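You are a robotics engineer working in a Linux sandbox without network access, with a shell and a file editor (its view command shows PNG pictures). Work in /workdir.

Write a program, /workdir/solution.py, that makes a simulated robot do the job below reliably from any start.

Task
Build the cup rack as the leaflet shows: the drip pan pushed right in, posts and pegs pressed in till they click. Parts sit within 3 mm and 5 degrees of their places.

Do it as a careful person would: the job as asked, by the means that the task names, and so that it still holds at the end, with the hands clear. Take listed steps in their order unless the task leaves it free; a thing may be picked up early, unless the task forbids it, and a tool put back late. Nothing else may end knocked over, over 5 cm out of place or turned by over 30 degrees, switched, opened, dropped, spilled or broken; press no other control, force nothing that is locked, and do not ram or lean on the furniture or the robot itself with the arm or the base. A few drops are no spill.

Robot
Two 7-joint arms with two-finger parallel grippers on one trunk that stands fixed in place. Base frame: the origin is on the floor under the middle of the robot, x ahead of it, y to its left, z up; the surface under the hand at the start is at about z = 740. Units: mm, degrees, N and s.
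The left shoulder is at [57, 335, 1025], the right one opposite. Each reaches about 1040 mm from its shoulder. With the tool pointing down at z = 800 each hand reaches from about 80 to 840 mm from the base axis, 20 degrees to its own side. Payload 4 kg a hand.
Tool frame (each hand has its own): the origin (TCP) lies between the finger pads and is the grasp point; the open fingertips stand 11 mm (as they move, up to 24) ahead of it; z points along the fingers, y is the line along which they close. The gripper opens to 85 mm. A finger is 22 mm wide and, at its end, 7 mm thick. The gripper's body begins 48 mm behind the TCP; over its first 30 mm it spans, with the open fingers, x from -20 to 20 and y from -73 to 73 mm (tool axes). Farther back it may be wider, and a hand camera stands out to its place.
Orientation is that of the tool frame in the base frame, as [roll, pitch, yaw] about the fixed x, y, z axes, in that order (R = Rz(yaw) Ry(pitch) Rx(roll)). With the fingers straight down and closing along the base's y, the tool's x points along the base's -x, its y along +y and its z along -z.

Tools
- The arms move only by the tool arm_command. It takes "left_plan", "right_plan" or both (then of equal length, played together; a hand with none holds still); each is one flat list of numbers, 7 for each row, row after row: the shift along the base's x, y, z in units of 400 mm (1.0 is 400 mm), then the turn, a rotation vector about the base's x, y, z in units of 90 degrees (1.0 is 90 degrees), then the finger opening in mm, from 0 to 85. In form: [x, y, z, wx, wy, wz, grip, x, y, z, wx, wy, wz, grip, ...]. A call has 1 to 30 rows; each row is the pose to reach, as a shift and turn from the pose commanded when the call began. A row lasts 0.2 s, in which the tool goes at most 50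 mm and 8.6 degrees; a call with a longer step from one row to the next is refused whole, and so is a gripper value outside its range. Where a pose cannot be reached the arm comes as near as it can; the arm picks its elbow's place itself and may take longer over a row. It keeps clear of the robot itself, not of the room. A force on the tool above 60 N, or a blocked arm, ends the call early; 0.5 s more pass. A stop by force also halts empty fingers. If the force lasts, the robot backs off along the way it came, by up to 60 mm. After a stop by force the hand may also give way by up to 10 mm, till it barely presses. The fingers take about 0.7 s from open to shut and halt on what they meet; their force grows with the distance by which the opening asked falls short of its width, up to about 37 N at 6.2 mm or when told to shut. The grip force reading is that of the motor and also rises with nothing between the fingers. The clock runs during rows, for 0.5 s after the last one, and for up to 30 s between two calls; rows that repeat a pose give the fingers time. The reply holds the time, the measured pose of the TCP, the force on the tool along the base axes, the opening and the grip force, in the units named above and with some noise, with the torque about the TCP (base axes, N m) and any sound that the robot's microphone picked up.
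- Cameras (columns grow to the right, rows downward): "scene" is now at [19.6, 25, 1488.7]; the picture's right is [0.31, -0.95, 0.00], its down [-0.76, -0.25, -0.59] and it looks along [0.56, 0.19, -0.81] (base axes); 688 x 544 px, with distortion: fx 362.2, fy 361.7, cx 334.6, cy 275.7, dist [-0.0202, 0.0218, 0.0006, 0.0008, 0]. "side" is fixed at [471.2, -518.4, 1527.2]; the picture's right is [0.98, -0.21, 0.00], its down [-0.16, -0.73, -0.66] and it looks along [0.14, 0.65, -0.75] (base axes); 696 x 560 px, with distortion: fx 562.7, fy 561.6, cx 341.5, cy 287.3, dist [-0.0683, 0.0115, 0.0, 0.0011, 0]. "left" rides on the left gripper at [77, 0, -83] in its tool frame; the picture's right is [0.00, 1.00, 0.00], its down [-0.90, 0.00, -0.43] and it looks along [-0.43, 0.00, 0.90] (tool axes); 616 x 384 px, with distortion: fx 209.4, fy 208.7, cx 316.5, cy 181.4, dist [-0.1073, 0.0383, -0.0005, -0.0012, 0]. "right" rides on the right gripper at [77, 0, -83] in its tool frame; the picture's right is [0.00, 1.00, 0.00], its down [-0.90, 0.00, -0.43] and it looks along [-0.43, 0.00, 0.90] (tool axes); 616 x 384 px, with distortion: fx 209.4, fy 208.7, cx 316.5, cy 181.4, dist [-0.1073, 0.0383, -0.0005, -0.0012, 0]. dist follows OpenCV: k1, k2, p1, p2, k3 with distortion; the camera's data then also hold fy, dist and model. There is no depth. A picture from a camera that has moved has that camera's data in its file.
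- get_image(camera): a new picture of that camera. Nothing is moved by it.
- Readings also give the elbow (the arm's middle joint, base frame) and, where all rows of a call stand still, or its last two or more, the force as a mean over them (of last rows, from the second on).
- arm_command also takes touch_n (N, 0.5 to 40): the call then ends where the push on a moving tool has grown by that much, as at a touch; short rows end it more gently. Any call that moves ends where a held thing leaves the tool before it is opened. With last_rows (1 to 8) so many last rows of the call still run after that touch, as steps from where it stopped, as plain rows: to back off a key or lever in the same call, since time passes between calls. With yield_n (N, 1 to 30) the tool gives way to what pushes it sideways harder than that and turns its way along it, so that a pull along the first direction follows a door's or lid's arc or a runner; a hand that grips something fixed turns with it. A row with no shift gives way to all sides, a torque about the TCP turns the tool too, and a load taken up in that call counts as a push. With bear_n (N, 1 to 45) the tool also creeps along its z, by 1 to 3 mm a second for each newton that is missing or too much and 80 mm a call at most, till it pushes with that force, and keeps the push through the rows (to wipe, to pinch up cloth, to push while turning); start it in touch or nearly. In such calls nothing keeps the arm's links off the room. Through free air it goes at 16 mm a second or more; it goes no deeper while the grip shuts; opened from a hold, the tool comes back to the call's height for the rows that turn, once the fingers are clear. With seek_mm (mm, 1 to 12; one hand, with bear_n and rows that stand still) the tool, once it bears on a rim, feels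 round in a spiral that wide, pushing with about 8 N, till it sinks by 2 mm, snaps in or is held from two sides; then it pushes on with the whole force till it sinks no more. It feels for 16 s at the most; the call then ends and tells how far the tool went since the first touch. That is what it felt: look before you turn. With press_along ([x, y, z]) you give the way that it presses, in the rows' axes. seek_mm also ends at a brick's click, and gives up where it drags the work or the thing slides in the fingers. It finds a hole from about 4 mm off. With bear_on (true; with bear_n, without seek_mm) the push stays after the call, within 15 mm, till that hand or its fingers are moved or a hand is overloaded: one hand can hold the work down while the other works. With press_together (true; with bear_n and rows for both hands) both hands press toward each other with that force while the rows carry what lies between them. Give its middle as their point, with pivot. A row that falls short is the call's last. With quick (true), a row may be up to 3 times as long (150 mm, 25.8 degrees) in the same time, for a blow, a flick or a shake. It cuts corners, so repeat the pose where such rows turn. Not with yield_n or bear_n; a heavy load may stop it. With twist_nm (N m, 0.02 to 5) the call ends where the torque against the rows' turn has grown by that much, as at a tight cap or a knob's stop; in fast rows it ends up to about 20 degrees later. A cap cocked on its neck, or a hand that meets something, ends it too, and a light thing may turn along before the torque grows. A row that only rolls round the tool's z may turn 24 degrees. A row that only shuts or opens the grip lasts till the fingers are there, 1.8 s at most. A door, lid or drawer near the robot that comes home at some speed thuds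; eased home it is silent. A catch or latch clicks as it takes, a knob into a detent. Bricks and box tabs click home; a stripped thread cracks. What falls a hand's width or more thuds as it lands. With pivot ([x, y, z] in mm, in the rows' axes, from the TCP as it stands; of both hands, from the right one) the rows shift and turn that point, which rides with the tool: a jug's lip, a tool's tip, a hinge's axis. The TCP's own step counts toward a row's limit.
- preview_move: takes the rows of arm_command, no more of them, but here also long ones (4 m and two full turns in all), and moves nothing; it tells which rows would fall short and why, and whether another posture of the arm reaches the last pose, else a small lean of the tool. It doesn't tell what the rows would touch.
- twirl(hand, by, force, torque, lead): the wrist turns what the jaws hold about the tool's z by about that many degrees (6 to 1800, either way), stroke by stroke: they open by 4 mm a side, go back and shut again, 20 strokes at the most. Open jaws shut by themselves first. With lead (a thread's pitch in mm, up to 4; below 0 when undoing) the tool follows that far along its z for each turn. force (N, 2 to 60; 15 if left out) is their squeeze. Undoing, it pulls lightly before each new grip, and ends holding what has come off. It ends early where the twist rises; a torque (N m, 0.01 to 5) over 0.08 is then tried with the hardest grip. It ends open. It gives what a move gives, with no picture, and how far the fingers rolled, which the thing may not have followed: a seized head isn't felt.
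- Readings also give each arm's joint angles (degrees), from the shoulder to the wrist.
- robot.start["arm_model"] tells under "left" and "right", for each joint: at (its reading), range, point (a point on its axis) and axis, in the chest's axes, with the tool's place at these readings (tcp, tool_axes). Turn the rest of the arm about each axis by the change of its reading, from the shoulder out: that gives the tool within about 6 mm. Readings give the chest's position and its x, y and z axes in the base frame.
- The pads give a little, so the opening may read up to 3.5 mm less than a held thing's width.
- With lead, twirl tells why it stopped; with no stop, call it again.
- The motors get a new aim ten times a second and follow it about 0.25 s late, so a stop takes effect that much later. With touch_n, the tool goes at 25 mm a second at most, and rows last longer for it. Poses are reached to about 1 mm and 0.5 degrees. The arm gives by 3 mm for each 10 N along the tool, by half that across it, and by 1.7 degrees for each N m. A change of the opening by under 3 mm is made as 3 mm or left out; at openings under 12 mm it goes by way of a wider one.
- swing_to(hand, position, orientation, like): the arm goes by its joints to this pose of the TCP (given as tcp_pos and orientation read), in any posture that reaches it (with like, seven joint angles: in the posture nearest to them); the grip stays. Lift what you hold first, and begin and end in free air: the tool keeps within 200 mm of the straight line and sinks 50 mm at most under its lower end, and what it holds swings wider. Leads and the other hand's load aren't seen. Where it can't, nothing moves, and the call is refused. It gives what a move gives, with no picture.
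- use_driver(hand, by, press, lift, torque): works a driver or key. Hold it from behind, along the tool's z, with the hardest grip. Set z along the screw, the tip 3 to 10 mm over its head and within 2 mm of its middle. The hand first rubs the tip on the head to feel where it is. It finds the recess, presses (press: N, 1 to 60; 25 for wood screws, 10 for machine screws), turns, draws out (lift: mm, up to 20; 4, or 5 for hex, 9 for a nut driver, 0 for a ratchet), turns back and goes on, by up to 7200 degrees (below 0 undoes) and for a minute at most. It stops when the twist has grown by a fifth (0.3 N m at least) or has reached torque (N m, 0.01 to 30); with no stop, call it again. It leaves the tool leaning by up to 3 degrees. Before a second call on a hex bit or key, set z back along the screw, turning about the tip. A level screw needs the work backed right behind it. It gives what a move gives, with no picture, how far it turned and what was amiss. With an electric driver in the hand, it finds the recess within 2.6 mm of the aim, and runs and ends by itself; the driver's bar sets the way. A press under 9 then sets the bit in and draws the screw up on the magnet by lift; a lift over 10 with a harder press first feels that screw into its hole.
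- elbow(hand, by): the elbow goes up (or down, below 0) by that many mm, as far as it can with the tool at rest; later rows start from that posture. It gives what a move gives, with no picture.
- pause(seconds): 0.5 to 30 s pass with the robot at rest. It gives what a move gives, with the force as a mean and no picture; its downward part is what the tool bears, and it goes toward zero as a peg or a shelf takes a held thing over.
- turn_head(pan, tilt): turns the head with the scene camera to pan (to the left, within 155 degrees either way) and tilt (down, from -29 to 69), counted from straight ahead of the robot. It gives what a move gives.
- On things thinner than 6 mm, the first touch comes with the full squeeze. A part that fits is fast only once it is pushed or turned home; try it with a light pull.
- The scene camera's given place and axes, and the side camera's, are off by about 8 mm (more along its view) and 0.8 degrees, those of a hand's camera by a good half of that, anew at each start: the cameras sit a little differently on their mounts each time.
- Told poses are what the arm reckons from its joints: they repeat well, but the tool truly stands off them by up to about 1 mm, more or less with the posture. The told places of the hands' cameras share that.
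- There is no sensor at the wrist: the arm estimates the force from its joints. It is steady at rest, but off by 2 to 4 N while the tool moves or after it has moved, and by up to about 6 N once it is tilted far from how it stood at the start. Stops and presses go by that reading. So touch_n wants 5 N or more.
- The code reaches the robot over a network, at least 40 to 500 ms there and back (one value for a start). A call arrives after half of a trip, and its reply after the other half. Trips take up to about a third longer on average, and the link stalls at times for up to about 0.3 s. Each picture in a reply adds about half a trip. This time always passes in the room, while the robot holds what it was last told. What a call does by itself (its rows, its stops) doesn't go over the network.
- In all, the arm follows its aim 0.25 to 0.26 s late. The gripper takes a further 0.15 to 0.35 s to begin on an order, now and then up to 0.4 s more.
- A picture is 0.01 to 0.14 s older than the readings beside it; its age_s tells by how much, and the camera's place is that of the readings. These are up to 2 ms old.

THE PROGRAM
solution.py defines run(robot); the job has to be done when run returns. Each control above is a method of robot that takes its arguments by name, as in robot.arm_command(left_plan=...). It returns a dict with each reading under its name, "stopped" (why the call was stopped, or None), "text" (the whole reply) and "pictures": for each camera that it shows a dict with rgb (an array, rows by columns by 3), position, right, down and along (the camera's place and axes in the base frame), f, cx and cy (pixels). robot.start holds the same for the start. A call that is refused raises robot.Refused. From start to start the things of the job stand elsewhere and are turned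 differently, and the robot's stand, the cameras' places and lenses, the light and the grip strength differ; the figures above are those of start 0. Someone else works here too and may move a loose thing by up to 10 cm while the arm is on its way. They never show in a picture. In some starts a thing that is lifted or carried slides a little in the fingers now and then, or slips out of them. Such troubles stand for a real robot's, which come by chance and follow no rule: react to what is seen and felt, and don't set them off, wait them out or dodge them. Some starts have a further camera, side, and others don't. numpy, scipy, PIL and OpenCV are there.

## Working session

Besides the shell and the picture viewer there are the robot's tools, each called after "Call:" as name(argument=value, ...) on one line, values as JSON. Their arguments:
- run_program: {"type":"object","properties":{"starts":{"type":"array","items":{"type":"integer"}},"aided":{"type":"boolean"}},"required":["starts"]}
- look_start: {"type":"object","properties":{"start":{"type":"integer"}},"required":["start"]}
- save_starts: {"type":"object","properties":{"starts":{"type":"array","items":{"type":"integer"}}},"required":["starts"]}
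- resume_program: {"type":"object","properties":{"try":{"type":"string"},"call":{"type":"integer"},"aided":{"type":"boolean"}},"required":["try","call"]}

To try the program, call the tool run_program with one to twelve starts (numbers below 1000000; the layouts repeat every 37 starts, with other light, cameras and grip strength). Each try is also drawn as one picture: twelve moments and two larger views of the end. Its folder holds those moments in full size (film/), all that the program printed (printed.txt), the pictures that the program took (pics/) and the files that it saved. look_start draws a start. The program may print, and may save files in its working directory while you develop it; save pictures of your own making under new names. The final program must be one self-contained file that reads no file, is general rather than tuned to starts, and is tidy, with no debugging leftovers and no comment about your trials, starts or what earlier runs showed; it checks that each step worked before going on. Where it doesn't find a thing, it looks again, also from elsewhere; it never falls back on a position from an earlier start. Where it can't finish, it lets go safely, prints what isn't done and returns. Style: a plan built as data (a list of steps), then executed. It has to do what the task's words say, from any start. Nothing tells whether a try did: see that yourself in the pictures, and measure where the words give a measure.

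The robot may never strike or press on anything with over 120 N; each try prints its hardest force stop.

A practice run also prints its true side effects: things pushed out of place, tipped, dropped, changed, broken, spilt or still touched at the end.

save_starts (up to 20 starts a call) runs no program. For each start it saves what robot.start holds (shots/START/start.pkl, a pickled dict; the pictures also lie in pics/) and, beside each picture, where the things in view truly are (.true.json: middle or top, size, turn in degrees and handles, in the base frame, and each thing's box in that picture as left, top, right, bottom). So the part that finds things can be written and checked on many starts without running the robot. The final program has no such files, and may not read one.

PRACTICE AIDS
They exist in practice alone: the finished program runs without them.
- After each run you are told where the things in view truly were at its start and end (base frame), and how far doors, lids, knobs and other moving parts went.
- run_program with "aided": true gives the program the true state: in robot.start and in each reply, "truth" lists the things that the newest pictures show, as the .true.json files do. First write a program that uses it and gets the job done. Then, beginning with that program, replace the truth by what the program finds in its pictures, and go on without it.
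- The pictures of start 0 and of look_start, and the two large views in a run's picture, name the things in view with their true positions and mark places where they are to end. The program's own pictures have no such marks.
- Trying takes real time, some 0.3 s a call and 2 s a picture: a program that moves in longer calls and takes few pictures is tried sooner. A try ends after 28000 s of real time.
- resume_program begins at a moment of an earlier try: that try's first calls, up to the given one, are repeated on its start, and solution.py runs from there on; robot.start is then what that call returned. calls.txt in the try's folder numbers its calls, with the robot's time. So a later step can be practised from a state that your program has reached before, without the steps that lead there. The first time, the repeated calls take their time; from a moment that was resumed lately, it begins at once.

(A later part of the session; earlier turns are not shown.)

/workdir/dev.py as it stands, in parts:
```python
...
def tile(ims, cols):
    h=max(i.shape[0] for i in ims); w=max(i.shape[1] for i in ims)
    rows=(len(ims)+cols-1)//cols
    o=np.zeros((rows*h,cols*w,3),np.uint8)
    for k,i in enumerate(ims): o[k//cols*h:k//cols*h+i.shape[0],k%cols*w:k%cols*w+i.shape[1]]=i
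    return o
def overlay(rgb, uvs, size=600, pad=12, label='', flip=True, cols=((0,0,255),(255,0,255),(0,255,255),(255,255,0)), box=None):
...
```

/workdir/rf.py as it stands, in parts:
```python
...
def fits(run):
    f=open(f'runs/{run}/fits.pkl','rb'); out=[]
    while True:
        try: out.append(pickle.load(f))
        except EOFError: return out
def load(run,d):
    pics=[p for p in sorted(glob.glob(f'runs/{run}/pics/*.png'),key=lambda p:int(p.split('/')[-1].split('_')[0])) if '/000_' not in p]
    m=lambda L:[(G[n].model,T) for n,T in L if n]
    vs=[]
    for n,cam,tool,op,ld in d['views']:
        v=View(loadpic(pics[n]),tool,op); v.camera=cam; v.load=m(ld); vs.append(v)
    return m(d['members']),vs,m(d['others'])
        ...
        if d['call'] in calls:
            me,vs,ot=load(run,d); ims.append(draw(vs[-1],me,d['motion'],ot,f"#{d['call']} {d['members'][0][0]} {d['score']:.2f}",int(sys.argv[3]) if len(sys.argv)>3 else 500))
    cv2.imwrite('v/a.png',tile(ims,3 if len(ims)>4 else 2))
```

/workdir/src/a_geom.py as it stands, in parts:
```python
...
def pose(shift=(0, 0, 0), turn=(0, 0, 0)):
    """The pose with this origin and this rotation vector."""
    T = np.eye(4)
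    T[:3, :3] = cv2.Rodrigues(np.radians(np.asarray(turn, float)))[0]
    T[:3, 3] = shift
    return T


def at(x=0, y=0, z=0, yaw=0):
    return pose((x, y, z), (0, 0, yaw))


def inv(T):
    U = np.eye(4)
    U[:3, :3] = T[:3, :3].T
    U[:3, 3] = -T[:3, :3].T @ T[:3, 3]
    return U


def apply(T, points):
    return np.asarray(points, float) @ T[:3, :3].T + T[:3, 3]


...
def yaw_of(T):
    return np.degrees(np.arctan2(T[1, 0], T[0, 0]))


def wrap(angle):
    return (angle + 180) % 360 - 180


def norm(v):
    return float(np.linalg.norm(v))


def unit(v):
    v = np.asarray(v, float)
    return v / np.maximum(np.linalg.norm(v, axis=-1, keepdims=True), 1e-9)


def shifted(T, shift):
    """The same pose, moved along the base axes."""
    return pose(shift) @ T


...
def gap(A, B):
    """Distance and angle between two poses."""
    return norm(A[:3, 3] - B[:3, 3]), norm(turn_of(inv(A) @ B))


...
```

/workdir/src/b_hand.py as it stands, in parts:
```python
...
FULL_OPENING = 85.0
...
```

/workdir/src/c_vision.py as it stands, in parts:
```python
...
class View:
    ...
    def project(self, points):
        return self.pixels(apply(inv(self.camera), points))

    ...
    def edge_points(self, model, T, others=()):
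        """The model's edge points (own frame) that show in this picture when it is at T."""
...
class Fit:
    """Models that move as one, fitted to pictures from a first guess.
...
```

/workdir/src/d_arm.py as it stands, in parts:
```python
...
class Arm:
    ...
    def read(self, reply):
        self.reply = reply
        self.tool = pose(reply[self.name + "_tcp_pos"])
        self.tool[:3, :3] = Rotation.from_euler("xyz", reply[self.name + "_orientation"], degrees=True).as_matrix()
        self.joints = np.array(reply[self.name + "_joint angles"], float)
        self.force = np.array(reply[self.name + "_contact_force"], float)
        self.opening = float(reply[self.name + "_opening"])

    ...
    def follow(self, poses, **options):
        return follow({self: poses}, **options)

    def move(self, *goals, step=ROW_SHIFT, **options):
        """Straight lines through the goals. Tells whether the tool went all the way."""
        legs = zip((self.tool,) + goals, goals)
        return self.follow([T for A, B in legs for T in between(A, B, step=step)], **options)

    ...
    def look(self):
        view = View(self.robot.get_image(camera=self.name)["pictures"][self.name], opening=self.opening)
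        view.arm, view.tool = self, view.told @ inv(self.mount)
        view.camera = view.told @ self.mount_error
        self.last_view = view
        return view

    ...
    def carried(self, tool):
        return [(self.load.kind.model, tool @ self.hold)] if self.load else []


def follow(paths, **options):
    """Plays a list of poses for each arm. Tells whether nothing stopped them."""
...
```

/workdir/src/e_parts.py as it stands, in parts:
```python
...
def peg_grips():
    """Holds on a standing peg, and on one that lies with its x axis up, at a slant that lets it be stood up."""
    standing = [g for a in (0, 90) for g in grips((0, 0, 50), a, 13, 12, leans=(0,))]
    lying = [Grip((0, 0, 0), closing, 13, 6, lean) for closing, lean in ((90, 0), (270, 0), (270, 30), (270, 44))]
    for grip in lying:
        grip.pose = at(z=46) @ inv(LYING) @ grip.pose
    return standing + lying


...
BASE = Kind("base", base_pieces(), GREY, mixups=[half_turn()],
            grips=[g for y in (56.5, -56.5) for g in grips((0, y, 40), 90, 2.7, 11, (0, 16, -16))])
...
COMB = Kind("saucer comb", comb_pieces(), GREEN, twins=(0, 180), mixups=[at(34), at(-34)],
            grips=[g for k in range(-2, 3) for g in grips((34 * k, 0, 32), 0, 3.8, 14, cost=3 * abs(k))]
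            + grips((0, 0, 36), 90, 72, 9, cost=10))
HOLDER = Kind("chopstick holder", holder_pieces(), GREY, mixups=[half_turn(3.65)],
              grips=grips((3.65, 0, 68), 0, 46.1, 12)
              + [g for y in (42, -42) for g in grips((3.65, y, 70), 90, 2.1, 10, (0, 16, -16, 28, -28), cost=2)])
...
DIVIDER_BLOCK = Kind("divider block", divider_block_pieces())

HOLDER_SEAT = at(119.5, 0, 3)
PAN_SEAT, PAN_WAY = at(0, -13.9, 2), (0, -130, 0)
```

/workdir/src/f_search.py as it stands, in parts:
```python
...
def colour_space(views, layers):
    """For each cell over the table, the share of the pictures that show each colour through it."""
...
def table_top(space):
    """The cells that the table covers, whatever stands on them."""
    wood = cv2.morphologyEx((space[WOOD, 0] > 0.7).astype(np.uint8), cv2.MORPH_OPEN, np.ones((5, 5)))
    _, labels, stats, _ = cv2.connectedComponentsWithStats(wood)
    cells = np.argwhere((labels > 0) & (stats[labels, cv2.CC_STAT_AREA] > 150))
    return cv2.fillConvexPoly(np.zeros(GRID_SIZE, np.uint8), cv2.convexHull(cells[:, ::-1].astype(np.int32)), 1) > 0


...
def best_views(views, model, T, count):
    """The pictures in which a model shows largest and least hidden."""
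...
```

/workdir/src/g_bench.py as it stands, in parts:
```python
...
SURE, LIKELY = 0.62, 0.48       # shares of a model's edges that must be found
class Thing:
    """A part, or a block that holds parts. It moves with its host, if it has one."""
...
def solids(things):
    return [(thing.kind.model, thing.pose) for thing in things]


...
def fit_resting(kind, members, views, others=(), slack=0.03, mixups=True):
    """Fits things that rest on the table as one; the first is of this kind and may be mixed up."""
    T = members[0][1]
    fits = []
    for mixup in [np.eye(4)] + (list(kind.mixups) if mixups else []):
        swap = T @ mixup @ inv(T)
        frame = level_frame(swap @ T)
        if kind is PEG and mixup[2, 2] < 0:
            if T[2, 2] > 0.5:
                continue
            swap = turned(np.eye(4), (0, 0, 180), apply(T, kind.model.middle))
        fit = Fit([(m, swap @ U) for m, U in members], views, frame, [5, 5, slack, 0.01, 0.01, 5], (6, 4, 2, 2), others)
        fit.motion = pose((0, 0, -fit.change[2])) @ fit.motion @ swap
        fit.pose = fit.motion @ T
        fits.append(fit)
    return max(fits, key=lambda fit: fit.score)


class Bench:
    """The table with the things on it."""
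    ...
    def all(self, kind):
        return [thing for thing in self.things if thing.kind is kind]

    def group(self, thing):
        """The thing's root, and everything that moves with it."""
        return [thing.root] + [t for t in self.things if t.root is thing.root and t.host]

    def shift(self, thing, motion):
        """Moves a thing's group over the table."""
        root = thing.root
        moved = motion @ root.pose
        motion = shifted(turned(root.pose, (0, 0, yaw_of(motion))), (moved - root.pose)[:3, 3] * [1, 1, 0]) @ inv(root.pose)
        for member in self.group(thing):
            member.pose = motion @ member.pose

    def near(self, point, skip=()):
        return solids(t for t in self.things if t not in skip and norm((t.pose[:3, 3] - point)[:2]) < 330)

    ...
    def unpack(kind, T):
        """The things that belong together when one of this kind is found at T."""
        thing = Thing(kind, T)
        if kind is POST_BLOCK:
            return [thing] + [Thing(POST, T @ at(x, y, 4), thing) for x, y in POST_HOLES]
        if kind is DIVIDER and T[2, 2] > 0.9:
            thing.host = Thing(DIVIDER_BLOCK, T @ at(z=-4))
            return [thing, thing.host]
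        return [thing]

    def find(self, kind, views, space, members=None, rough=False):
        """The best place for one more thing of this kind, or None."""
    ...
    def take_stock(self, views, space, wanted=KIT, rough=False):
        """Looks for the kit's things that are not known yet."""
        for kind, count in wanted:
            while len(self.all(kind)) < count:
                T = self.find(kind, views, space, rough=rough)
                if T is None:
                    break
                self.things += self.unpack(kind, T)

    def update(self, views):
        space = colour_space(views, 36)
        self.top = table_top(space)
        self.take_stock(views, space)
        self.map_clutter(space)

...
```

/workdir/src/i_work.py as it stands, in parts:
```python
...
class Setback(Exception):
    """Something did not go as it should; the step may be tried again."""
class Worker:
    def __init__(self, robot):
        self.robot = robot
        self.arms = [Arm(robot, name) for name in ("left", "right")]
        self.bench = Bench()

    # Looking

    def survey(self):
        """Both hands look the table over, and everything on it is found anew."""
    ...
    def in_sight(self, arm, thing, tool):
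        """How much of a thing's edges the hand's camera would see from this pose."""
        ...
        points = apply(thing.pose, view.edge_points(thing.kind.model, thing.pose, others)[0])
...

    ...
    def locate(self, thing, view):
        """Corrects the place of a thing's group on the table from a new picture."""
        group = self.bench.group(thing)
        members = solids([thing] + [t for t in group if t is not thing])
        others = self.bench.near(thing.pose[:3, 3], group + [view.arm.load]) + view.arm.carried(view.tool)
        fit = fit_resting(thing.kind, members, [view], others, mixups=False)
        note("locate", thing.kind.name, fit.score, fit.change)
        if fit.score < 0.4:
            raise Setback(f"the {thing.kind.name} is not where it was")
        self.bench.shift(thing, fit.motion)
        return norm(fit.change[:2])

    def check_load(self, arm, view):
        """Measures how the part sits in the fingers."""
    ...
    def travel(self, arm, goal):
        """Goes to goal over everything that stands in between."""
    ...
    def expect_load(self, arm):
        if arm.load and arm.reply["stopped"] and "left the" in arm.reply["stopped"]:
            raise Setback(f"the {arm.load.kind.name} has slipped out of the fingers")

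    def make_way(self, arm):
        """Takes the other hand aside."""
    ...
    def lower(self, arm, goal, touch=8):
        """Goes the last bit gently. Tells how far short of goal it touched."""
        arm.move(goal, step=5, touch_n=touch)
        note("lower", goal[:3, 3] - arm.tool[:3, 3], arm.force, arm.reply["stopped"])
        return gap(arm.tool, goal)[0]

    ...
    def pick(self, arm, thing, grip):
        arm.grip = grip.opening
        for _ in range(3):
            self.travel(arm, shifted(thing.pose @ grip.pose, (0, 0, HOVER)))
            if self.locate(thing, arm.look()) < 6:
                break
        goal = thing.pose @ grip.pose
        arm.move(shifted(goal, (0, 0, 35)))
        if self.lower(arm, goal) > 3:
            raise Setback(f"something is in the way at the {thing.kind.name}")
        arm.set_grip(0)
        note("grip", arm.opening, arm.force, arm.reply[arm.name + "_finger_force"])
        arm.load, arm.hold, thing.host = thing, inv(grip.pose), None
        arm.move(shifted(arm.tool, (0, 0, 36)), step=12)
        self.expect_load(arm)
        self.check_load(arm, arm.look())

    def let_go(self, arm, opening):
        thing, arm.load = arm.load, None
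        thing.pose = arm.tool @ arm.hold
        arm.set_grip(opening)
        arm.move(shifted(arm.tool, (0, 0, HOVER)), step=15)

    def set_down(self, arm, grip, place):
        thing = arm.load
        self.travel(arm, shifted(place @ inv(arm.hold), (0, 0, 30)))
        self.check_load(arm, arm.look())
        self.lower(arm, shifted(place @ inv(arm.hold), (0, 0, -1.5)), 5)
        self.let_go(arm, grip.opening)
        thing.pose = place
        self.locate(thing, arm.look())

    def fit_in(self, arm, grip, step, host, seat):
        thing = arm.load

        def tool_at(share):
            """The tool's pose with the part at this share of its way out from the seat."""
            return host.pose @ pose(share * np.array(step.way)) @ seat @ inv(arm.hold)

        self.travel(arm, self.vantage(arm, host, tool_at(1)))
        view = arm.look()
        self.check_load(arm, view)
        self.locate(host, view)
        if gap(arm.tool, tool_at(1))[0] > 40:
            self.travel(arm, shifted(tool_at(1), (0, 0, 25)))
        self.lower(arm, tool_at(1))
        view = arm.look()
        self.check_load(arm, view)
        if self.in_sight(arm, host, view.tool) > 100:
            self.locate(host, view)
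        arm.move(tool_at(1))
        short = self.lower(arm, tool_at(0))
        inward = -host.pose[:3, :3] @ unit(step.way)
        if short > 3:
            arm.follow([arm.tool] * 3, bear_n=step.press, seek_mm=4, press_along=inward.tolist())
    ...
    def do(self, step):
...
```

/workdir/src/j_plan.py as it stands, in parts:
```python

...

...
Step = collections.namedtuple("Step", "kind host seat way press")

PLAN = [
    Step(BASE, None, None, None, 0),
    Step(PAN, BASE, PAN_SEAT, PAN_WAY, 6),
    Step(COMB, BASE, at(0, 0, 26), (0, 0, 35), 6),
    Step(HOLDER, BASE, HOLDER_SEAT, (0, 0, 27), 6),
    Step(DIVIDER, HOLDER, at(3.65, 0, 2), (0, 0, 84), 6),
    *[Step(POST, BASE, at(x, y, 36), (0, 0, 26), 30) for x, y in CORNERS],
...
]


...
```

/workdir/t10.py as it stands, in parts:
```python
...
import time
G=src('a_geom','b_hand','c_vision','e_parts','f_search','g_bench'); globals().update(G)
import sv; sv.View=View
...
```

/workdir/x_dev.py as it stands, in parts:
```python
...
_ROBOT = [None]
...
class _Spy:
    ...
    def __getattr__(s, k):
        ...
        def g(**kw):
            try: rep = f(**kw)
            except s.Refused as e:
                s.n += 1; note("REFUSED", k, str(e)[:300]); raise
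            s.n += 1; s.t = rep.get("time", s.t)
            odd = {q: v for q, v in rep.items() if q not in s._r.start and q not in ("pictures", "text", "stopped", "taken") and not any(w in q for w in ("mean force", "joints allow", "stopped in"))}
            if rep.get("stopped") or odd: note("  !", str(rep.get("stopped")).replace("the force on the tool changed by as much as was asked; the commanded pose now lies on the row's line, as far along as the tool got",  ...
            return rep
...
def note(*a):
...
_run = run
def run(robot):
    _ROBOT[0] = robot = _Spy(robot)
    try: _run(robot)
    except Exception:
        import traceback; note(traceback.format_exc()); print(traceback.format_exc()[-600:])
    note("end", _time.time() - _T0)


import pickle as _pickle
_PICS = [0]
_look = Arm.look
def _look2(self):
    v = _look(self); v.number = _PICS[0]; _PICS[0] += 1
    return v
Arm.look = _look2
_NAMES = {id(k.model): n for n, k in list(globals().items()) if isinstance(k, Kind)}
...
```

View /workdir/runs/009_start2/film.png

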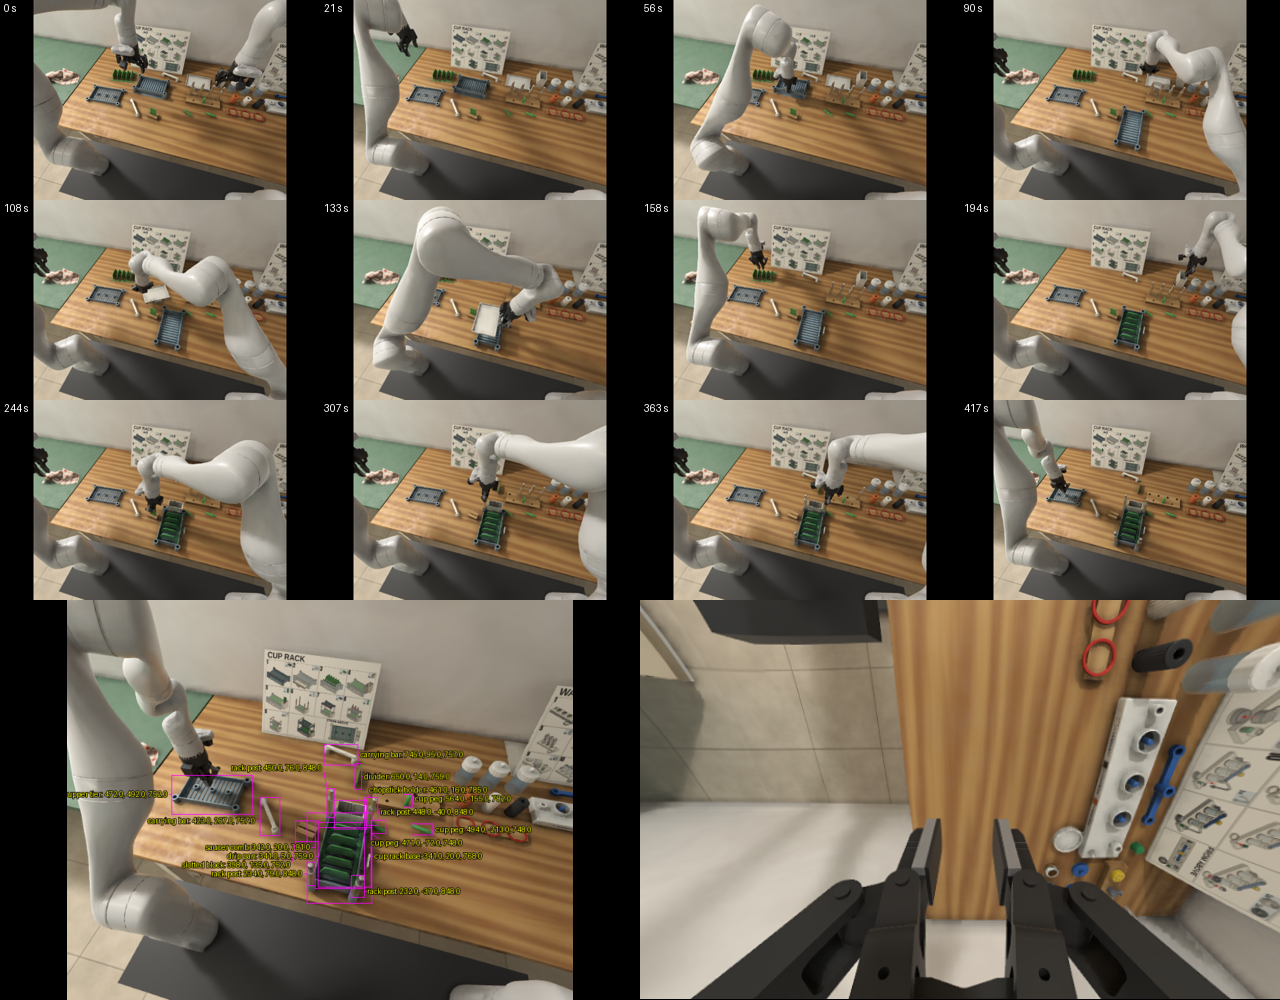

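```bash
cd /workdir && python3 - <<'E'
from rf import *
run='009_start2'; ims=[]
for d in fits(run):
    if (d['call'],d['members'][0][0]) in [(105,'HOLDER'),(114,'HOLDER'),(116,'HOLDER'),(99,'BASE')]:
        me,vs,ot=load(run,d); me=me[:1]
        if d['call']==99: me=[(HOLDER.model,d['members'][0][1]@at(119.5,0,30))]
        v=vs[0]; uv=v.project(apply(me[0][1],me[0][0].corners))
        ims.append(overlay(v.rgb,[],600,10,f"#{d['call']}",box=uv)); 
        if d['call']==116: ims.append(overlay(v.rgb,[v.project(apply(d['motion']@me[0][1],v.edge_points(me[0][0],d['motion']@me[0][1],ot)[0]))],600,10,box=uv))
cv2.imwrite('v/a.png',tile(ims,3))
E
```

```text
(no output)
```

View /workdir/v/a.png

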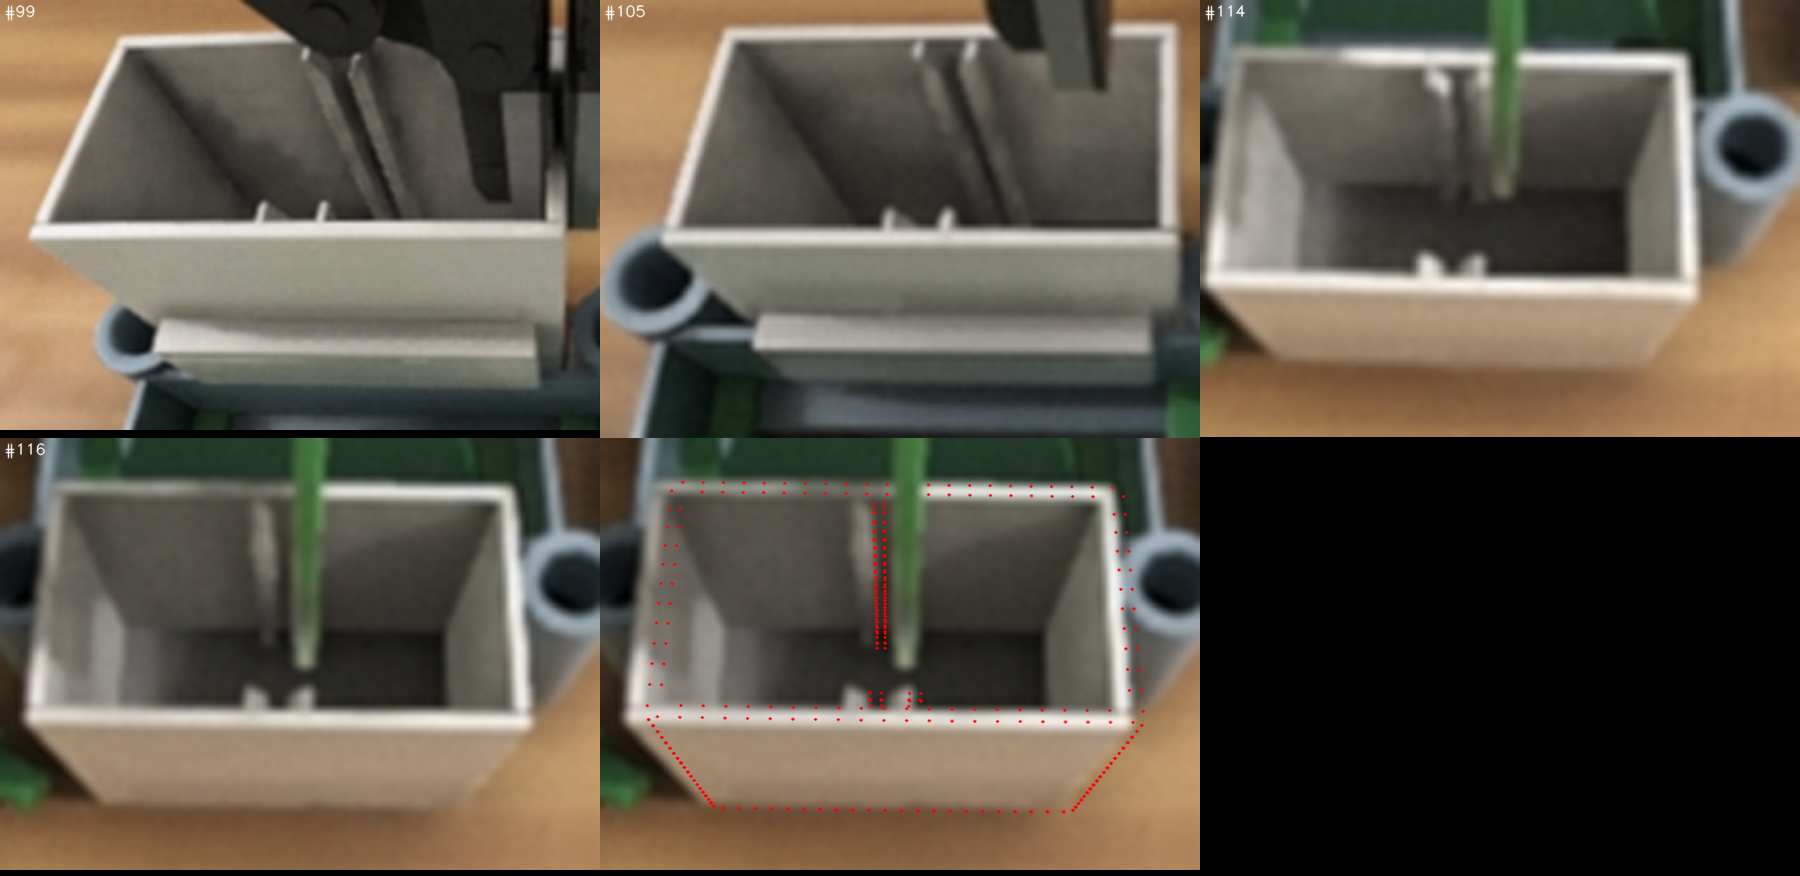

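```bash
cd /workdir && python3 - <<'E'
s=open('src/g_bench.py').read()
a=s.index("    def shift(self, thing, motion):"); b=s.index("    def near(")
s=s[:a]+'''    def riders(self, thing):
        """The thing, and everything that sits in it."""
        return [thing] + [rider for t in self.things if t.host is thing for rider in self.riders(t)]

    def shift(self, thing, motion):
        for rider in self.riders(thing):
            rider.pose = motion @ rider.pose

'''+s[b:]
s=s.replace('''        return [thing.root] + [t for t in self.things if t.root is thing.root and t.host]
''','''        return self.riders(thing.root)
''')
s=s.replace('''        fit.motion = pose((0, 0, -fit.change[2])) @ fit.motion @ swap
''','''        fit.motion = frame @ at(*fit.change[:2], 0, fit.change[5]) @ inv(frame) @ swap
''')
s=s.replace('''    def update(self, views):
        space = colour_space(views, 36)
        self.top = table_top(space)
        self.take_stock(views, space)
''','''    def refit(self, thing, views, play, others=()):
        """Fits a thing that sits in a host with some play (mm, degrees)."""
        centre = thing.pose @ pose(thing.kind.model.middle)
        spread = [play[0]] * 2 + [play[0] / 10] + [play[1]] * 3
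        return Fit(solids([thing]), views, centre, spread, (4, 3, 2, 2), self.near(centre[:3, 3], [thing]) + list(others))

    def update(self, views):
        """Checks that the known things are still there, and looks for all others."""
        space = colour_space(views, 36)
        self.top = table_top(space)
        for root in [thing for thing in self.things if not thing.host]:
            group = self.group(root)
            seen = best_views(views, root.kind.model, root.pose, 4)
            fit = seen and fit_resting(root.kind, solids(group), seen, self.near(root.pose[:3, 3], group), mixups=False)
            note("check", root.kind.name, fit and fit.score, fit and fit.change)
            if fit and fit.score > LIKELY:
                self.shift(root, fit.motion)
                continue
            self.things = [thing for thing in self.things if thing not in group]
            if len(group) > 1 and root.kind.colour is not None:
                T = self.find(root.kind, views, space, lambda T: [(m, T @ inv(root.pose) @ U) for m, U in solids(group)])
                if T is not None:
                    self.things += group
                    self.shift(root, T @ inv(root.pose))
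        for thing in [thing for thing in self.things if thing.host and not thing.done]:
            fit = self.refit(thing, best_views(views, thing.kind.model, thing.pose, 4), (0.5, 0.5))
            note("check rider", thing.kind.name, fit.score, fit.change)
            if fit.score < 0.4:
                self.things.remove(thing)
        self.take_stock(views, space)
''')
s=s.replace('''            thing.host = Thing(DIVIDER_BLOCK, T @ at(z=-4))
            return [thing, thing.host]
''','''            thing.host = Thing(DIVIDER_BLOCK, T @ at(z=-4))
            return [thing, thing.host]
''')
s=s.replace('''                self.things += self.unpack(kind, T)
''','''                self.things += self.unpack(kind, T)
                note("found", kind.name, T[:3, 3], yaw_of(T), T[2, :3])
''')
open('src/g_bench.py','w').write(s)

s=open('src/e_parts.py').read()
s=s.replace("HOLDER_SEAT = at(119.5, 0, 3)","HOLDER_SEAT = at(119.5, 0, 5)").replace("at(0, -13.9, 2)","at(0, -13.9, 4)")
s=s.replace("((90, 0), (270, 0), (270, 30), (270, 44))","((90, 0), (270, 0), (270, 30), (270, 44), (270, 56))")
open('src/e_parts.py','w').write(s)

s=open('src/i_work.py').read()
s=s.replace('''        self.bench.shift(thing, fit.motion)
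        return norm(fit.change[:2])
''','''        before = thing.pose
        self.bench.shift(thing.root, fit.motion)
        if thing.host:
            fit = self.bench.refit(thing, [view], (0.3, 0.3), view.arm.carried(view.tool))
            note("  own", fit.score, fit.change)
            self.bench.shift(thing, fit.motion)
        return gap(before, thing.pose)[0]
''')
s=s.replace('''        arm.load, arm.hold, thing.host = thing, inv(grip.pose), None
''','''        self.origin = thing.pose, thing.host
        arm.load, arm.hold, thing.host = thing, inv(grip.pose), None
''')
a=s.index("        self.lower(arm, tool_at(1))\n"); b=s.index("    # Steps")
s=s[:a]+'''        for _ in range(3):
            self.lower(arm, tool_at(1))
            view = arm.look()
            self.check_load(arm, view)
            if self.in_sight(arm, host, view.tool) > 100:
                self.locate(host, view)
            arm.move(tool_at(1))
            inward = -host.pose[:3, :3] @ unit(step.way)
            if self.lower(arm, tool_at(0)) > 6:
                arm.follow([arm.tool] * 3, bear_n=max(8, step.press), seek_mm=4, press_along=inward.tolist())
            elif step.press:
                arm.follow([arm.tool] * 8, bear_n=step.press, press_along=inward.tolist())
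            short = (tool_at(0) - arm.tool)[:3, 3] @ inward
            note("press", short, tool_at(0)[:3, 3] - arm.tool[:3, 3], arm.force, arm.reply.get("heard"))
            if short < 4:
                break
            arm.move(shifted(arm.tool, -inward * (norm(step.way) - short)), step=10)
        else:
            raise Setback(f"the {thing.kind.name} does not go in")
        self.let_go(arm, grip.opening)
        thing.pose, thing.host = host.pose @ seat, host
        fit = self.bench.refit(thing, [arm.look()], (1, 1))
        note("seated", fit.score, fit.change)
        thing.pose = fit.pose if thing.kind is HOLDER else thing.pose
        thing.done = True

    def recover(self):
        """Empties the hands and looks the table over."""
        for arm in self.arms:
            if arm.load:
                thing = arm.load
                if not self.dropped:
                    place = self.origin[0] @ inv(arm.hold)
                    self.travel(arm, shifted(place, (0, 0, 36)))
                    self.lower(arm, place, 5)
                self.let_go(arm, min(FULL_OPENING, arm.opening + 16))
                thing.pose, thing.host = self.origin
        self.dropped = False
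        self.survey()

'''+s[b:]
s=s.replace('''        if arm.load and arm.reply["stopped"] and "left the" in arm.reply["stopped"]:
''','''        if arm.load and arm.reply["stopped"] and "left the" in arm.reply["stopped"]:
            self.dropped = True
            note("DROP", arm.load.kind.name, (arm.tool @ arm.hold)[:3, 3], self.origin[0][:3, 3])
''')
s=s.replace('''        self.bench = Bench()

    # Looking''','''        self.bench = Bench()
        self.dropped = False

    # Looking''')
s=s.replace('''        note("lower", goal[:3, 3] - arm.tool[:3, 3], arm.force, arm.reply["stopped"])
''','''        note("lower", goal[:3, 3] - arm.tool[:3, 3], arm.force)
        self.expect_load(arm)
''')
open('src/i_work.py','w').write(s)

s=open('src/j_plan.py').read()
s=s.replace("Step(COMB, BASE, at(0, 0, 26), (0, 0, 35), 6)","Step(COMB, BASE, at(0, 0, 28), (0, 0, 33), 0)").replace("HOLDER_SEAT, (0, 0, 27), 6","HOLDER_SEAT, (0, 0, 27), 0").replace("(0, 0, 84), 6","(0, 0, 84), 0")
s=s[:s.index("def run(")]+'''def run(robot):
    worker = Worker(robot)
    worker.survey()
    for step in PLAN:
        for _ in range(3):
            try:
                worker.do(step)
                break
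            except Setback as setback:
                note("SETBACK", setback)
                worker.recover()
        else:
            print(f"Not done: {step.kind.name}")
            return
'''
open('src/j_plan.py','w').write(s)

s=open('x_dev.py').read()
s=s.replace('''            odd = {''','''            if "truth" in rep and k == "get_image": s.truth = rep["truth"]
            odd = {''')
s=s.replace('''"stopped", "taken")''','''"stopped", "taken", "truth")''')
s+='''
_do = Worker.do
def _do2(self, step):
    _do(self, step)
    tr = getattr(_ROBOT[0], "truth", None)
    if tr and step.host:
        tr = tr["things"] if isinstance(tr, dict) else tr
        me = [t for t in self.bench.all(step.kind) if t.done]
        B = self.bench.all(BASE)[0].pose
        for t in tr:
            if t["name"] == "cup rack base" or (step.kind.name in t["name"] and "centre" in t and any(norm(apply(m.pose, m.kind.model.middle) - t["centre"]) < 15 for m in me)):
                note("   truth", t["name"], apply(inv(B), t["centre"]), wrap(t["yaw"] - yaw_of(B)), t["tilt"], t["foot_top_z"])
Worker.do = _do2
'''
open('x_dev.py','w').write(s)
E
sed -i "s/^G=src('a_geom','b_hand','c_vision','e_parts','f_search','g_bench'); globals/G=src('a_geom','b_hand','c_vision','e_parts','f_search','g_bench'); G['note']=lambda *a:None; globals/" t10.py; python3 t12.py 0 2 4; ./mk.sh x_dev.py
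```

```text
0 11s base:l0> pan:r0/0(45) comb:l16/16(23) hold:r0/0(7) divi:r0/0(9) post:l0/0(0) post:r0/0(0) post:r0/0(0) post:r16/16(1) tier:l0/0(0) peg:l47/46(15) peg:r33/60(31) peg:r33/60(31) bar:l0/0(0) FAIL there is no way to bring the carrying bar to its place
2 11s base:l0> pan:r16> pan:l16/16(7) comb:l0/0(0) hold:r0/0(8) divi:r0/0(9) post:r0/0(0) post:r0/0(0) post:r0/0(0) post:r0/0(1) tier:l0/0(0) peg:r0/0(0) peg:l33/60(21) peg:l47/46(35) bar:l16/16(1) bar:r32/32(23)
4 13s base:l0> pan:r0/0(29) comb:l32/32(22) hold:r16/16(26) divi:l0/0(9) post:r0/0(0) post:r0/0(0) post:r0/0(0) post:r0/0(0) tier:l0/0(0) peg:r3> peg:r33/60(18) peg:l3> peg:l47/46(15) FAIL there is no way to bring the peg to its place
1593 solution.py
```

Call:
run_program(starts=[0,2,4,5], aided=true)

```text
start 0: the program ran to its end; ended at 190 s after 114 calls; force stops 0; side effects: cr comb is still touched; picture: runs/010_start0/film.png
truly, at the start (base frame, mm): cup rack base middle [553.0, 250.0, 768.0], turned -135.0 degrees; drip pan middle [724.0, -65.0, 755.0], turned -90.0 degrees; saucer comb middle [807.0, 556.0, 763.0], turned 22.0 degrees; chopstick holder middle [775.0, -207.0, 780.0], turned 83.0 degrees; divider middle [488.0, 34.0, 789.0], turned -97.0 degrees; upper tier middle [572.0, 607.0, 752.0], turned 85.0 degrees; carrying bar middle [718.0, 361.0, 757.0], turned 178.0 degrees; carrying bar middle [746.0, 188.0, 757.0], turned 5.0 degrees; rack post middle [599.0, -38.0, 816.0], turned 93.0 degrees; rack post middle [602.0, -98.0, 816.0], turned 93.0 degrees; rack post middle [605.0, -158.0, 816.0], turned 93.0 degrees; rack post middle [609.0, -218.0, 816.0], turned 93.0 degrees; cup peg middle [479.0, -68.0, 748.0], turned 54.0 degrees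; cup peg middle [451.0, -114.0, 748.0], turned 139.0 degrees; cup peg middle [473.0, -195.0, 748.0], turned -166.0 degrees; post block middle [582.0, -129.0, 752.0], turned -87.0 degrees
truly, at the end (base frame, mm): cup rack base middle [366.0, 89.0, 768.0], turned -150.0 degrees; drip pan middle [359.0, 103.0, 759.0], turned -150.0 degrees; saucer comb middle [806.0, 555.0, 963.0], turned 22.0 degrees; chopstick holder middle [775.0, -207.0, 780.0], turned 83.0 degrees; divider middle [488.0, 34.0, 789.0], turned -97.0 degrees; upper tier middle [572.0, 607.0, 752.0], turned 85.0 degrees; carrying bar middle [718.0, 361.0, 757.0], turned 178.0 degrees; carrying bar middle [746.0, 188.0, 757.0], turned 5.0 degrees; rack post middle [599.0, -38.0, 816.0], turned 93.0 degrees; rack post middle [602.0, -98.0, 816.0], turned 93.0 degrees; rack post middle [605.0, -158.0, 816.0], turned 93.0 degrees; rack post middle [609.0, -218.0, 816.0], turned 93.0 degrees; cup peg middle [479.0, -68.0, 748.0], turned 54.0 degrees; cup peg middle [451.0, -114.0, 748.0], turned 139.0 degrees; cup peg middle [473.0, -195.0, 748.0], turned -166.0 degrees; cup rack leaflet middle [901.0, 225.0, 873.0], turned -90.0 degrees
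^^^^^^^^^^^^^^^^^^^^^^^^^
  File "solution.py", line 511, in follow
    return follow({self: poses}, **options)
  File "solution.py", line 558, in follow
    reply = robot.arm_command(**{a.name + "_plan": a.rows(p[done:end]) for a, p in paths.items()}, **options)
  File "solution.py", line 1542, in g
    try: rep = f(**kw)
               ~^^^^^^
           ~~~~~~~~~~~~^^
Refused: row 1 steps farther than a row can; nothing moved

start 2: the program ran to its end; ended at 716 s after 364 calls; force stops 0; side effects: none; picture: runs/010_start2/film.png
truly, at the start (base frame, mm): cup rack base middle [611.0, 203.0, 768.0], turned -92.0 degrees; drip pan middle [740.0, -113.0, 755.0], turned -92.0 degrees; saucer comb middle [677.0, 448.0, 763.0], turned 96.0 degrees; chopstick holder middle [789.0, -265.0, 780.0], turned -92.0 degrees; divider middle [398.0, 135.0, 789.0], turned -101.0 degrees; upper tier middle [473.0, 494.0, 752.0], turned 93.0 degrees; carrying bar middle [423.0, 267.0, 757.0], turned 128.0 degrees; carrying bar middle [745.0, 95.0, 757.0], turned 164.0 degrees; rack post middle [610.0, -65.0, 816.0], turned 90.0 degrees; rack post middle [610.0, -125.0, 816.0], turned 90.0 degrees; rack post middle [610.0, -185.0, 816.0], turned 90.0 degrees; rack post middle [610.0, -245.0, 816.0], turned 90.0 degrees; cup peg middle [471.0, -72.0, 748.0], turned 170.0 degrees; cup peg middle [564.0, -155.0, 782.0], turned 90.0 degrees; cup peg middle [494.0, -213.0, 748.0], turned 0.0 degrees; post block middle [588.0, -155.0, 752.0], turned -90.0 degrees
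truly, at the end (base frame, mm): cup rack base middle [339.0, 31.0, 768.0], turned -1.0 degrees; drip pan middle [339.0, 16.0, 759.0], turned -1.0 degrees; saucer comb middle [339.0, 31.0, 791.0], turned -2.0 degrees; chopstick holder middle [459.0, 29.0, 785.0], turned -1.0 degrees; divider middle [463.0, 29.0, 794.0], turned 179.0 degrees; upper tier middle [339.0, 30.0, 893.0], turned -2.0 degrees; carrying bar middle [423.0, 267.0, 757.0], turned 128.0 degrees; carrying bar middle [745.0, 95.0, 757.0], turned 164.0 degrees; rack post middle [449.0, 86.0, 848.0], turned 178.0 degrees; rack post middle [233.0, 91.0, 848.0], turned 179.0 degrees; rack post middle [446.0, -30.0, 848.0], turned 179.0 degrees; rack post middle [230.0, -25.0, 848.0], turned 178.0 degrees; cup peg middle [470.0, -73.0, 748.0], turned 170.0 degrees; cup peg middle [342.0, 37.0, 907.0], turned 147.0 degrees; cup peg middle [397.0, 8.0, 903.0], turned -119.0 degrees; post block middle [588.0, -155.0, 752.0], turned -90.0 degrees
Traceback (most recent call last):
  File "solution.py", line 1557, in run
    try: _run(robot)
         ~~~~^^^^^^^
  File "solution.py", line 1520, in run
    worker.do(step)
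    ~~~~~~~~~^^^^^^
  File "solution.py", line 1584, in _do2
    _do(self, step)
    ~~~^^^^^^^^^^^^
  File "solution.py", line 1483, in do
    leg, host, seats = self.plan(step)
                       ~~~~~~~~~^^^^^^
  File "solution.py", line 1459, in plan
    host = self.bench.all(step.host)[0]
           ~~~~~~~~~~~~~~~~~~~~~~~~~^^^
IndexError: list index out of range

start 4: the program ran to its end; ended at 115 s after 58 calls; force stops 0; side effects: none; picture: runs/010_start4/film.png
truly, at the start (base frame, mm): cup rack base middle [699.0, 129.0, 768.0], turned -92.0 degrees; drip pan middle [782.0, -171.0, 755.0], turned -89.0 degrees; saucer comb middle [867.0, 525.0, 763.0], turned -119.0 degrees; chopstick holder middle [841.0, -312.0, 780.0], turned -83.0 degrees; divider middle [575.0, 40.0, 789.0], turned -93.0 degrees; upper tier middle [643.0, 445.0, 752.0], turned 91.0 degrees; carrying bar middle [485.0, 311.0, 757.0], turned -34.0 degrees; carrying bar middle [521.0, 143.0, 757.0], turned -114.0 degrees; rack post middle [641.0, -100.0, 816.0], turned 90.0 degrees; rack post middle [641.0, -160.0, 816.0], turned 90.0 degrees; rack post middle [641.0, -220.0, 816.0], turned 90.0 degrees; rack post middle [641.0, -280.0, 816.0], turned 90.0 degrees; cup peg middle [505.0, -153.0, 748.0], turned 118.0 degrees; cup peg middle [555.0, -266.0, 748.0], turned -157.0 degrees; cup peg middle [539.0, -331.0, 748.0], turned -67.0 degrees; post block middle [619.0, -190.0, 752.0], turned -90.0 degrees
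truly, at the end (base frame, mm): cup rack base middle [421.0, -42.0, 768.0], turned -150.0 degrees; drip pan middle [413.0, -30.0, 759.0], turned -150.0 degrees; saucer comb middle [867.0, 525.0, 763.0], turned -119.0 degrees; chopstick holder middle [841.0, -312.0, 780.0], turned -83.0 degrees; divider middle [575.0, 40.0, 789.0], turned -93.0 degrees; upper tier middle [643.0, 445.0, 752.0], turned 91.0 degrees; carrying bar middle [485.0, 311.0, 757.0], turned -34.0 degrees; carrying bar middle [521.0, 143.0, 757.0], turned -114.0 degrees; rack post middle [641.0, -100.0, 816.0], turned 90.0 degrees; rack post middle [641.0, -160.0, 816.0], turned 90.0 degrees; rack post middle [641.0, -220.0, 816.0], turned 90.0 degrees; rack post middle [641.0, -280.0, 816.0], turned 90.0 degrees; cup peg middle [505.0, -153.0, 748.0], turned 118.0 degrees; cup peg middle [555.0, -266.0, 748.0], turned -157.0 degrees; cup peg middle [539.0, -331.0, 748.0], turned -67.0 degrees; tea towel middle [594.0, 871.0, 760.0], its own corners [[596.0, 876.0, 741.0], [514.0, 973.0, 744.0], [656.0, 913.0, 741.0], [581.0, 712.0, 741.0]], 27% lying open
^^^^^^^^^^^^^^^^^^^^^^^^^
  File "solution.py", line 511, in follow
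    return follow({self: poses}, **options)
  File "solution.py", line 558, in follow
    reply = robot.arm_command(**{a.name + "_plan": a.rows(p[done:end]) for a, p in paths.items()}, **options)
  File "solution.py", line 1542, in g
    try: rep = f(**kw)
               ~^^^^^^
           ~~~~~~~~~~~~^^
Refused: row 1 steps farther than a row can; nothing moved

start 5: the program ran to its end; ended at 612 s after 356 calls; force stops 0; side effects: none; picture: runs/010_start5/film.png
truly, at the start (base frame, mm): cup rack base middle [513.0, 169.0, 768.0], turned 4.0 degrees; drip pan middle [724.0, -165.0, 755.0], turned -90.0 degrees; saucer comb middle [877.0, 392.0, 763.0], turned 176.0 degrees; chopstick holder middle [756.0, -312.0, 780.0], turned -85.0 degrees; divider middle [573.0, 3.0, 789.0], turned -78.0 degrees; upper tier middle [509.0, 520.0, 752.0], turned 117.0 degrees; carrying bar middle [733.0, 96.0, 757.0], turned 23.0 degrees; carrying bar middle [691.0, -30.0, 757.0], turned 105.0 degrees; rack post middle [591.0, -100.0, 816.0], turned 90.0 degrees; rack post middle [591.0, -160.0, 816.0], turned 90.0 degrees; rack post middle [591.0, -220.0, 816.0], turned 90.0 degrees; rack post middle [591.0, -280.0, 816.0], turned 90.0 degrees; cup peg middle [503.0, -138.0, 748.0], turned 172.0 degrees; cup peg middle [458.0, -203.0, 748.0], turned -147.0 degrees; cup peg middle [452.0, -259.0, 748.0], turned -162.0 degrees; post block middle [569.0, -190.0, 752.0], turned -90.0 degrees
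truly, at the end (base frame, mm): cup rack base middle [341.0, 159.0, 768.0], turned -33.0 degrees; drip pan middle [333.0, 146.0, 759.0], turned -33.0 degrees; saucer comb middle [342.0, 159.0, 791.0], turned -32.0 degrees; chopstick holder middle [441.0, 94.0, 785.0], turned -33.0 degrees; divider middle [445.0, 92.0, 794.0], turned 147.0 degrees; upper tier middle [342.0, 160.0, 893.0], turned -33.0 degrees; carrying bar middle [733.0, 96.0, 757.0], turned 23.0 degrees; carrying bar middle [691.0, -30.0, 757.0], turned 105.0 degrees; rack post middle [464.0, 150.0, 848.0], turned 147.0 degrees; rack post middle [282.0, 266.0, 848.0], turned 147.0 degrees; rack post middle [401.0, 52.0, 848.0], turned 148.0 degrees; rack post middle [219.0, 168.0, 848.0], turned 118.0 degrees; cup peg middle [503.0, -138.0, 748.0], turned 172.0 degrees; cup peg middle [342.0, 160.0, 919.0], turned 48.0 degrees; cup peg middle [392.0, 128.0, 919.0], turned -51.0 degrees; post block middle [569.0, -190.0, 752.0], turned -90.0 degrees
Not done: peg
```

```bash
cd /workdir && grep -v "vantage" runs/010_start0/log.txt | sed -n '/leg drip/,$p' | grep -v "^ \|^Trace" | cut -c1-230 | tail -62; echo; grep -v "^ " runs/010_start4/log.txt | tail -8 | cut -c1-330
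```

```text
#46 79s SETBACK the drip pan has slipped out of the fingers
#70 103s check upper tier 0.83 [-0.2 -0.2 -0.0 0.0 -0.0 -0.0]
#70 103s check base 0.75 [-0.3 -0.4 0.0 -0.0 0.0 -0.0]
#70 103s check saucer comb 0.84 [-0.2 -0.2 0.0 -0.0 0.0 0.0]
#70 103s check drip pan 0.43 [-9.5 -2.5 0.0 -0.0 -0.0 -0.4]
#70 103s check chopstick holder 0.68 [-0.0 0.1 0.0 -0.0 -0.0 -0.0]
#70 103s check carrying bar 0.77 [-0.3 0.0 -0.0 -0.0 -0.0 -0.1]
#70 103s check carrying bar 0.80 [-0.3 -0.1 -0.0 -0.0 -0.0 -0.1]
#70 103s check post block 0.67 [-0.1 0.1 0.0 0.0 -0.0 0.0]
#70 103s check divider block 0.68 [0.6 0.1 -0.0 -0.0 -0.0 1.1]
#70 103s check peg 0.70 [0.2 0.1 -0.0 -0.0 -0.0 0.2]
#70 103s check peg 0.64 [0.0 -0.0 0.0 -0.0 -0.0 -0.1]
#70 103s check peg 0.57 [0.8 0.9 -0.0 -0.0 0.0 0.5]
#70 103s check rider post 0.70 [0.5 0.0 -0.0 0.1 0.0 0.0]
#70 103s check rider post 0.64 [-0.2 -0.1 -0.0 -0.0 0.5 0.0]
#70 103s check rider post 0.64 [-0.0 0.1 0.0 -0.0 0.3 0.0]
#70 103s check rider post 0.64 [-0.1 0.2 -0.0 0.1 -0.1 0.0]
#70 103s check rider divider 0.68 [-0.4 0.2 0.0 -0.2 -0.0 -0.2]
#70 103s found drip pan [702.2 -67.5 740.0] -89.95 [0.0 0.0 1.0]
#70 103s leg drip pan 51.60 left [-85.3 -1.1 30.4] 16.00 None
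#72 115s travel right [330.0 -620.0 1080.0] 0 (0.51 0.62) [-22.3 12.1 31.6 88.0 -6.4 81.5 143.7]
#73 120s travel left [701.0 17.8 830.4] 0 (0.66 0.50) [14.6 62.5 -39.1 55.8 49.3 62.2 -53.1]
#74 120s locate drip pan 0.78 [-0.7 1.9 -0.0 0.0 -0.0 0.3]
#76 123s lower [-0.3 -0.3 -0.1] [-0.9 1.5 -0.5]
#77 125s grip 2.90 [-1.0 1.3 0.2] 32.30
#79 126s hold drip pan 0.62 [-0.0 -0.0 0.0 0.4 2.1 0.1] 0.65 [0.2 -0.0 1.5 0.1 1.3 0.1] 2.90
#80 130s travel left [618.9 215.3 800.4] 141.11 (1.17 0.32) [-9.6 49.8 -38.4 93.7 52.7 41.0 -54.7]
#81 130s hold drip pan 0.63 [-0.1 0.0 0.0 0.3 0.9 0.1] 0.67 [-0.0 0.1 0.8 0.4 0.2 0.1] 3.20
#82 132s   ! stopped in row 7 (left hand): touch 
#82 132s lower [-0.6 0.0 -4.3] [-2.1 -0.1 0.2]
#85 135s locate drip pan 0.80 [-1.6 0.3 0.0 -0.0 -0.0 0.3]
#85 135s leg drip pan 10.75 right [0.0 -67.0 31.8] 0.00 0
#86 139s travel left [330.0 620.0 1080.0] 0 (0.20 0.44) [-94.8 45.5 -101.5 85.7 45.8 101.1 90.3]
#87 146s travel right [551.4 129.9 831.8] 0 (0.72 0.74) [40.6 62.0 -7.4 43.5 6.5 74.9 135.2]
#88 146s locate drip pan 0.69 [1.3 0.4 -0.0 -0.0 -0.0 -0.2]
#90 148s lower [-0.3 0.1 0.4] [-1.2 -0.1 2.2]
#91 150s grip 40.00 [-3.2 -1.1 0.6] 36.50
#93 152s hold drip pan 0.49 [-0.0 0.0 0.0 -0.1 0.1 -0.0] 0.53 [-0.4 0.1 1.1 -0.2 -0.3 -0.1] 40.00
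#94 155s travel right [367.4 168.0 854.2] 71.48 (2.04 0.25) [60.2 46.9 3.8 70.9 -3.1 62.2 64.0]
#95 155s hold drip pan 0.59 [0.0 0.0 0.0 0.0 0.1 -0.1] 0.60 [-0.1 0.0 0.5 0.0 -0.1 -0.2] 40.00
#95 155s locate base 0.67 [0.5 0.5 -0.0 -0.0 -0.0 0.2]
#96 158s travel right [254.2 281.3 800.8] 52.00 (2.84 0.33) [74.2 58.6 4.4 57.1 -3.8 65.0 49.8]
#97 159s lower [-0.2 -0.7 -0.1] [-2.4 -1.8 0.6]
#98 159s hold drip pan 0.57 [0.1 0.0 0.0 0.0 -0.2 -0.0] 0.58 [-0.2 -0.0 0.7 -0.1 -0.5 -0.1] 40.00
#100 166s lower [-0.3 -1.3 -0.9] [-3.1 -1.8 0.0]
#101 168s press -11.10 [-5.5 9.7 -1.4] [-3.2 2.1 -1.9] None
#104 170s seated 0.52 [0.5 3.5 0.0 -0.5 -0.3 -0.1]
#104 170s    truth cup rack base [0.1 11.6 28.0] -0.17 0 [740.0, 796.0]
#104 170s    truth drip pan [-0.9 -4.0 19.0] -0.17 0 [744.0, 774.0]
#104 170s leg saucer comb 23.28 left [-2.7 0.0 45.3] 16.00 0
#105 177s travel right [330.0 -620.0 1080.0] 0 (1.00 0.17) [-8.4 14.6 51.4 88.2 -11.6 82.7 150.5]
#106 182s travel left [804.1 554.0 845.3] 0 (0.31 0.28) [-26.7 71.3 -48.7 33.9 51.7 70.2 -21.4]
#107 182s locate saucer comb 0.81 [-0.2 1.0 0.0 -0.0 0.0 0.0]
#109 185s lower [0.8 0.4 2.3] [-3.1 0.0 -1.6]
#110 187s grip 72.40 [-3.3 0.5 -1.7] 36.70
#112 188s hold saucer comb 0.47 [0.2 -0.1 -0.0 -0.1 2.4 0.2] 0.81 [2.7 0.3 -2.3 0.0 0.3 -0.0] 72.40
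#113 190s   ! None {'left hand out of reach, approached as far as the arm can': 'row 4 (row 4: joint 4 at its end (1 is at the shoulder); short by 12.0 mm and 0.0 degrees)'}
#114 190s REFUSED arm_command row 1 steps farther than a row can; nothing moved
#114 190s Traceback (most recent call last):
Refused: row 1 steps farther than a row can; nothing moved

#114 190s end 201.53

#55 100s leg saucer comb 41.51 left [-34.0 7.8 44.5] 32.00 None
#56 109s travel right [330.0 -620.0 1080.0] 0.79 (0.51 0.24) [-74.0 14.6 -35.0 86.2 8.3 81.8 129.0]
#57 114s   ! None {'left hand out of reach, approached as far as the arm can': 'row 23 (row 23: joint 6 at its end (1 is at the shoulder); short by 18.0 mm and 7.0 degrees)'}
#58 114s REFUSED arm_command row 1 steps farther than a row can; nothing moved
#58 114s Traceback (most recent call last):
Refused: row 1 steps farther than a row can; nothing moved

#58 114s end 130.45
```

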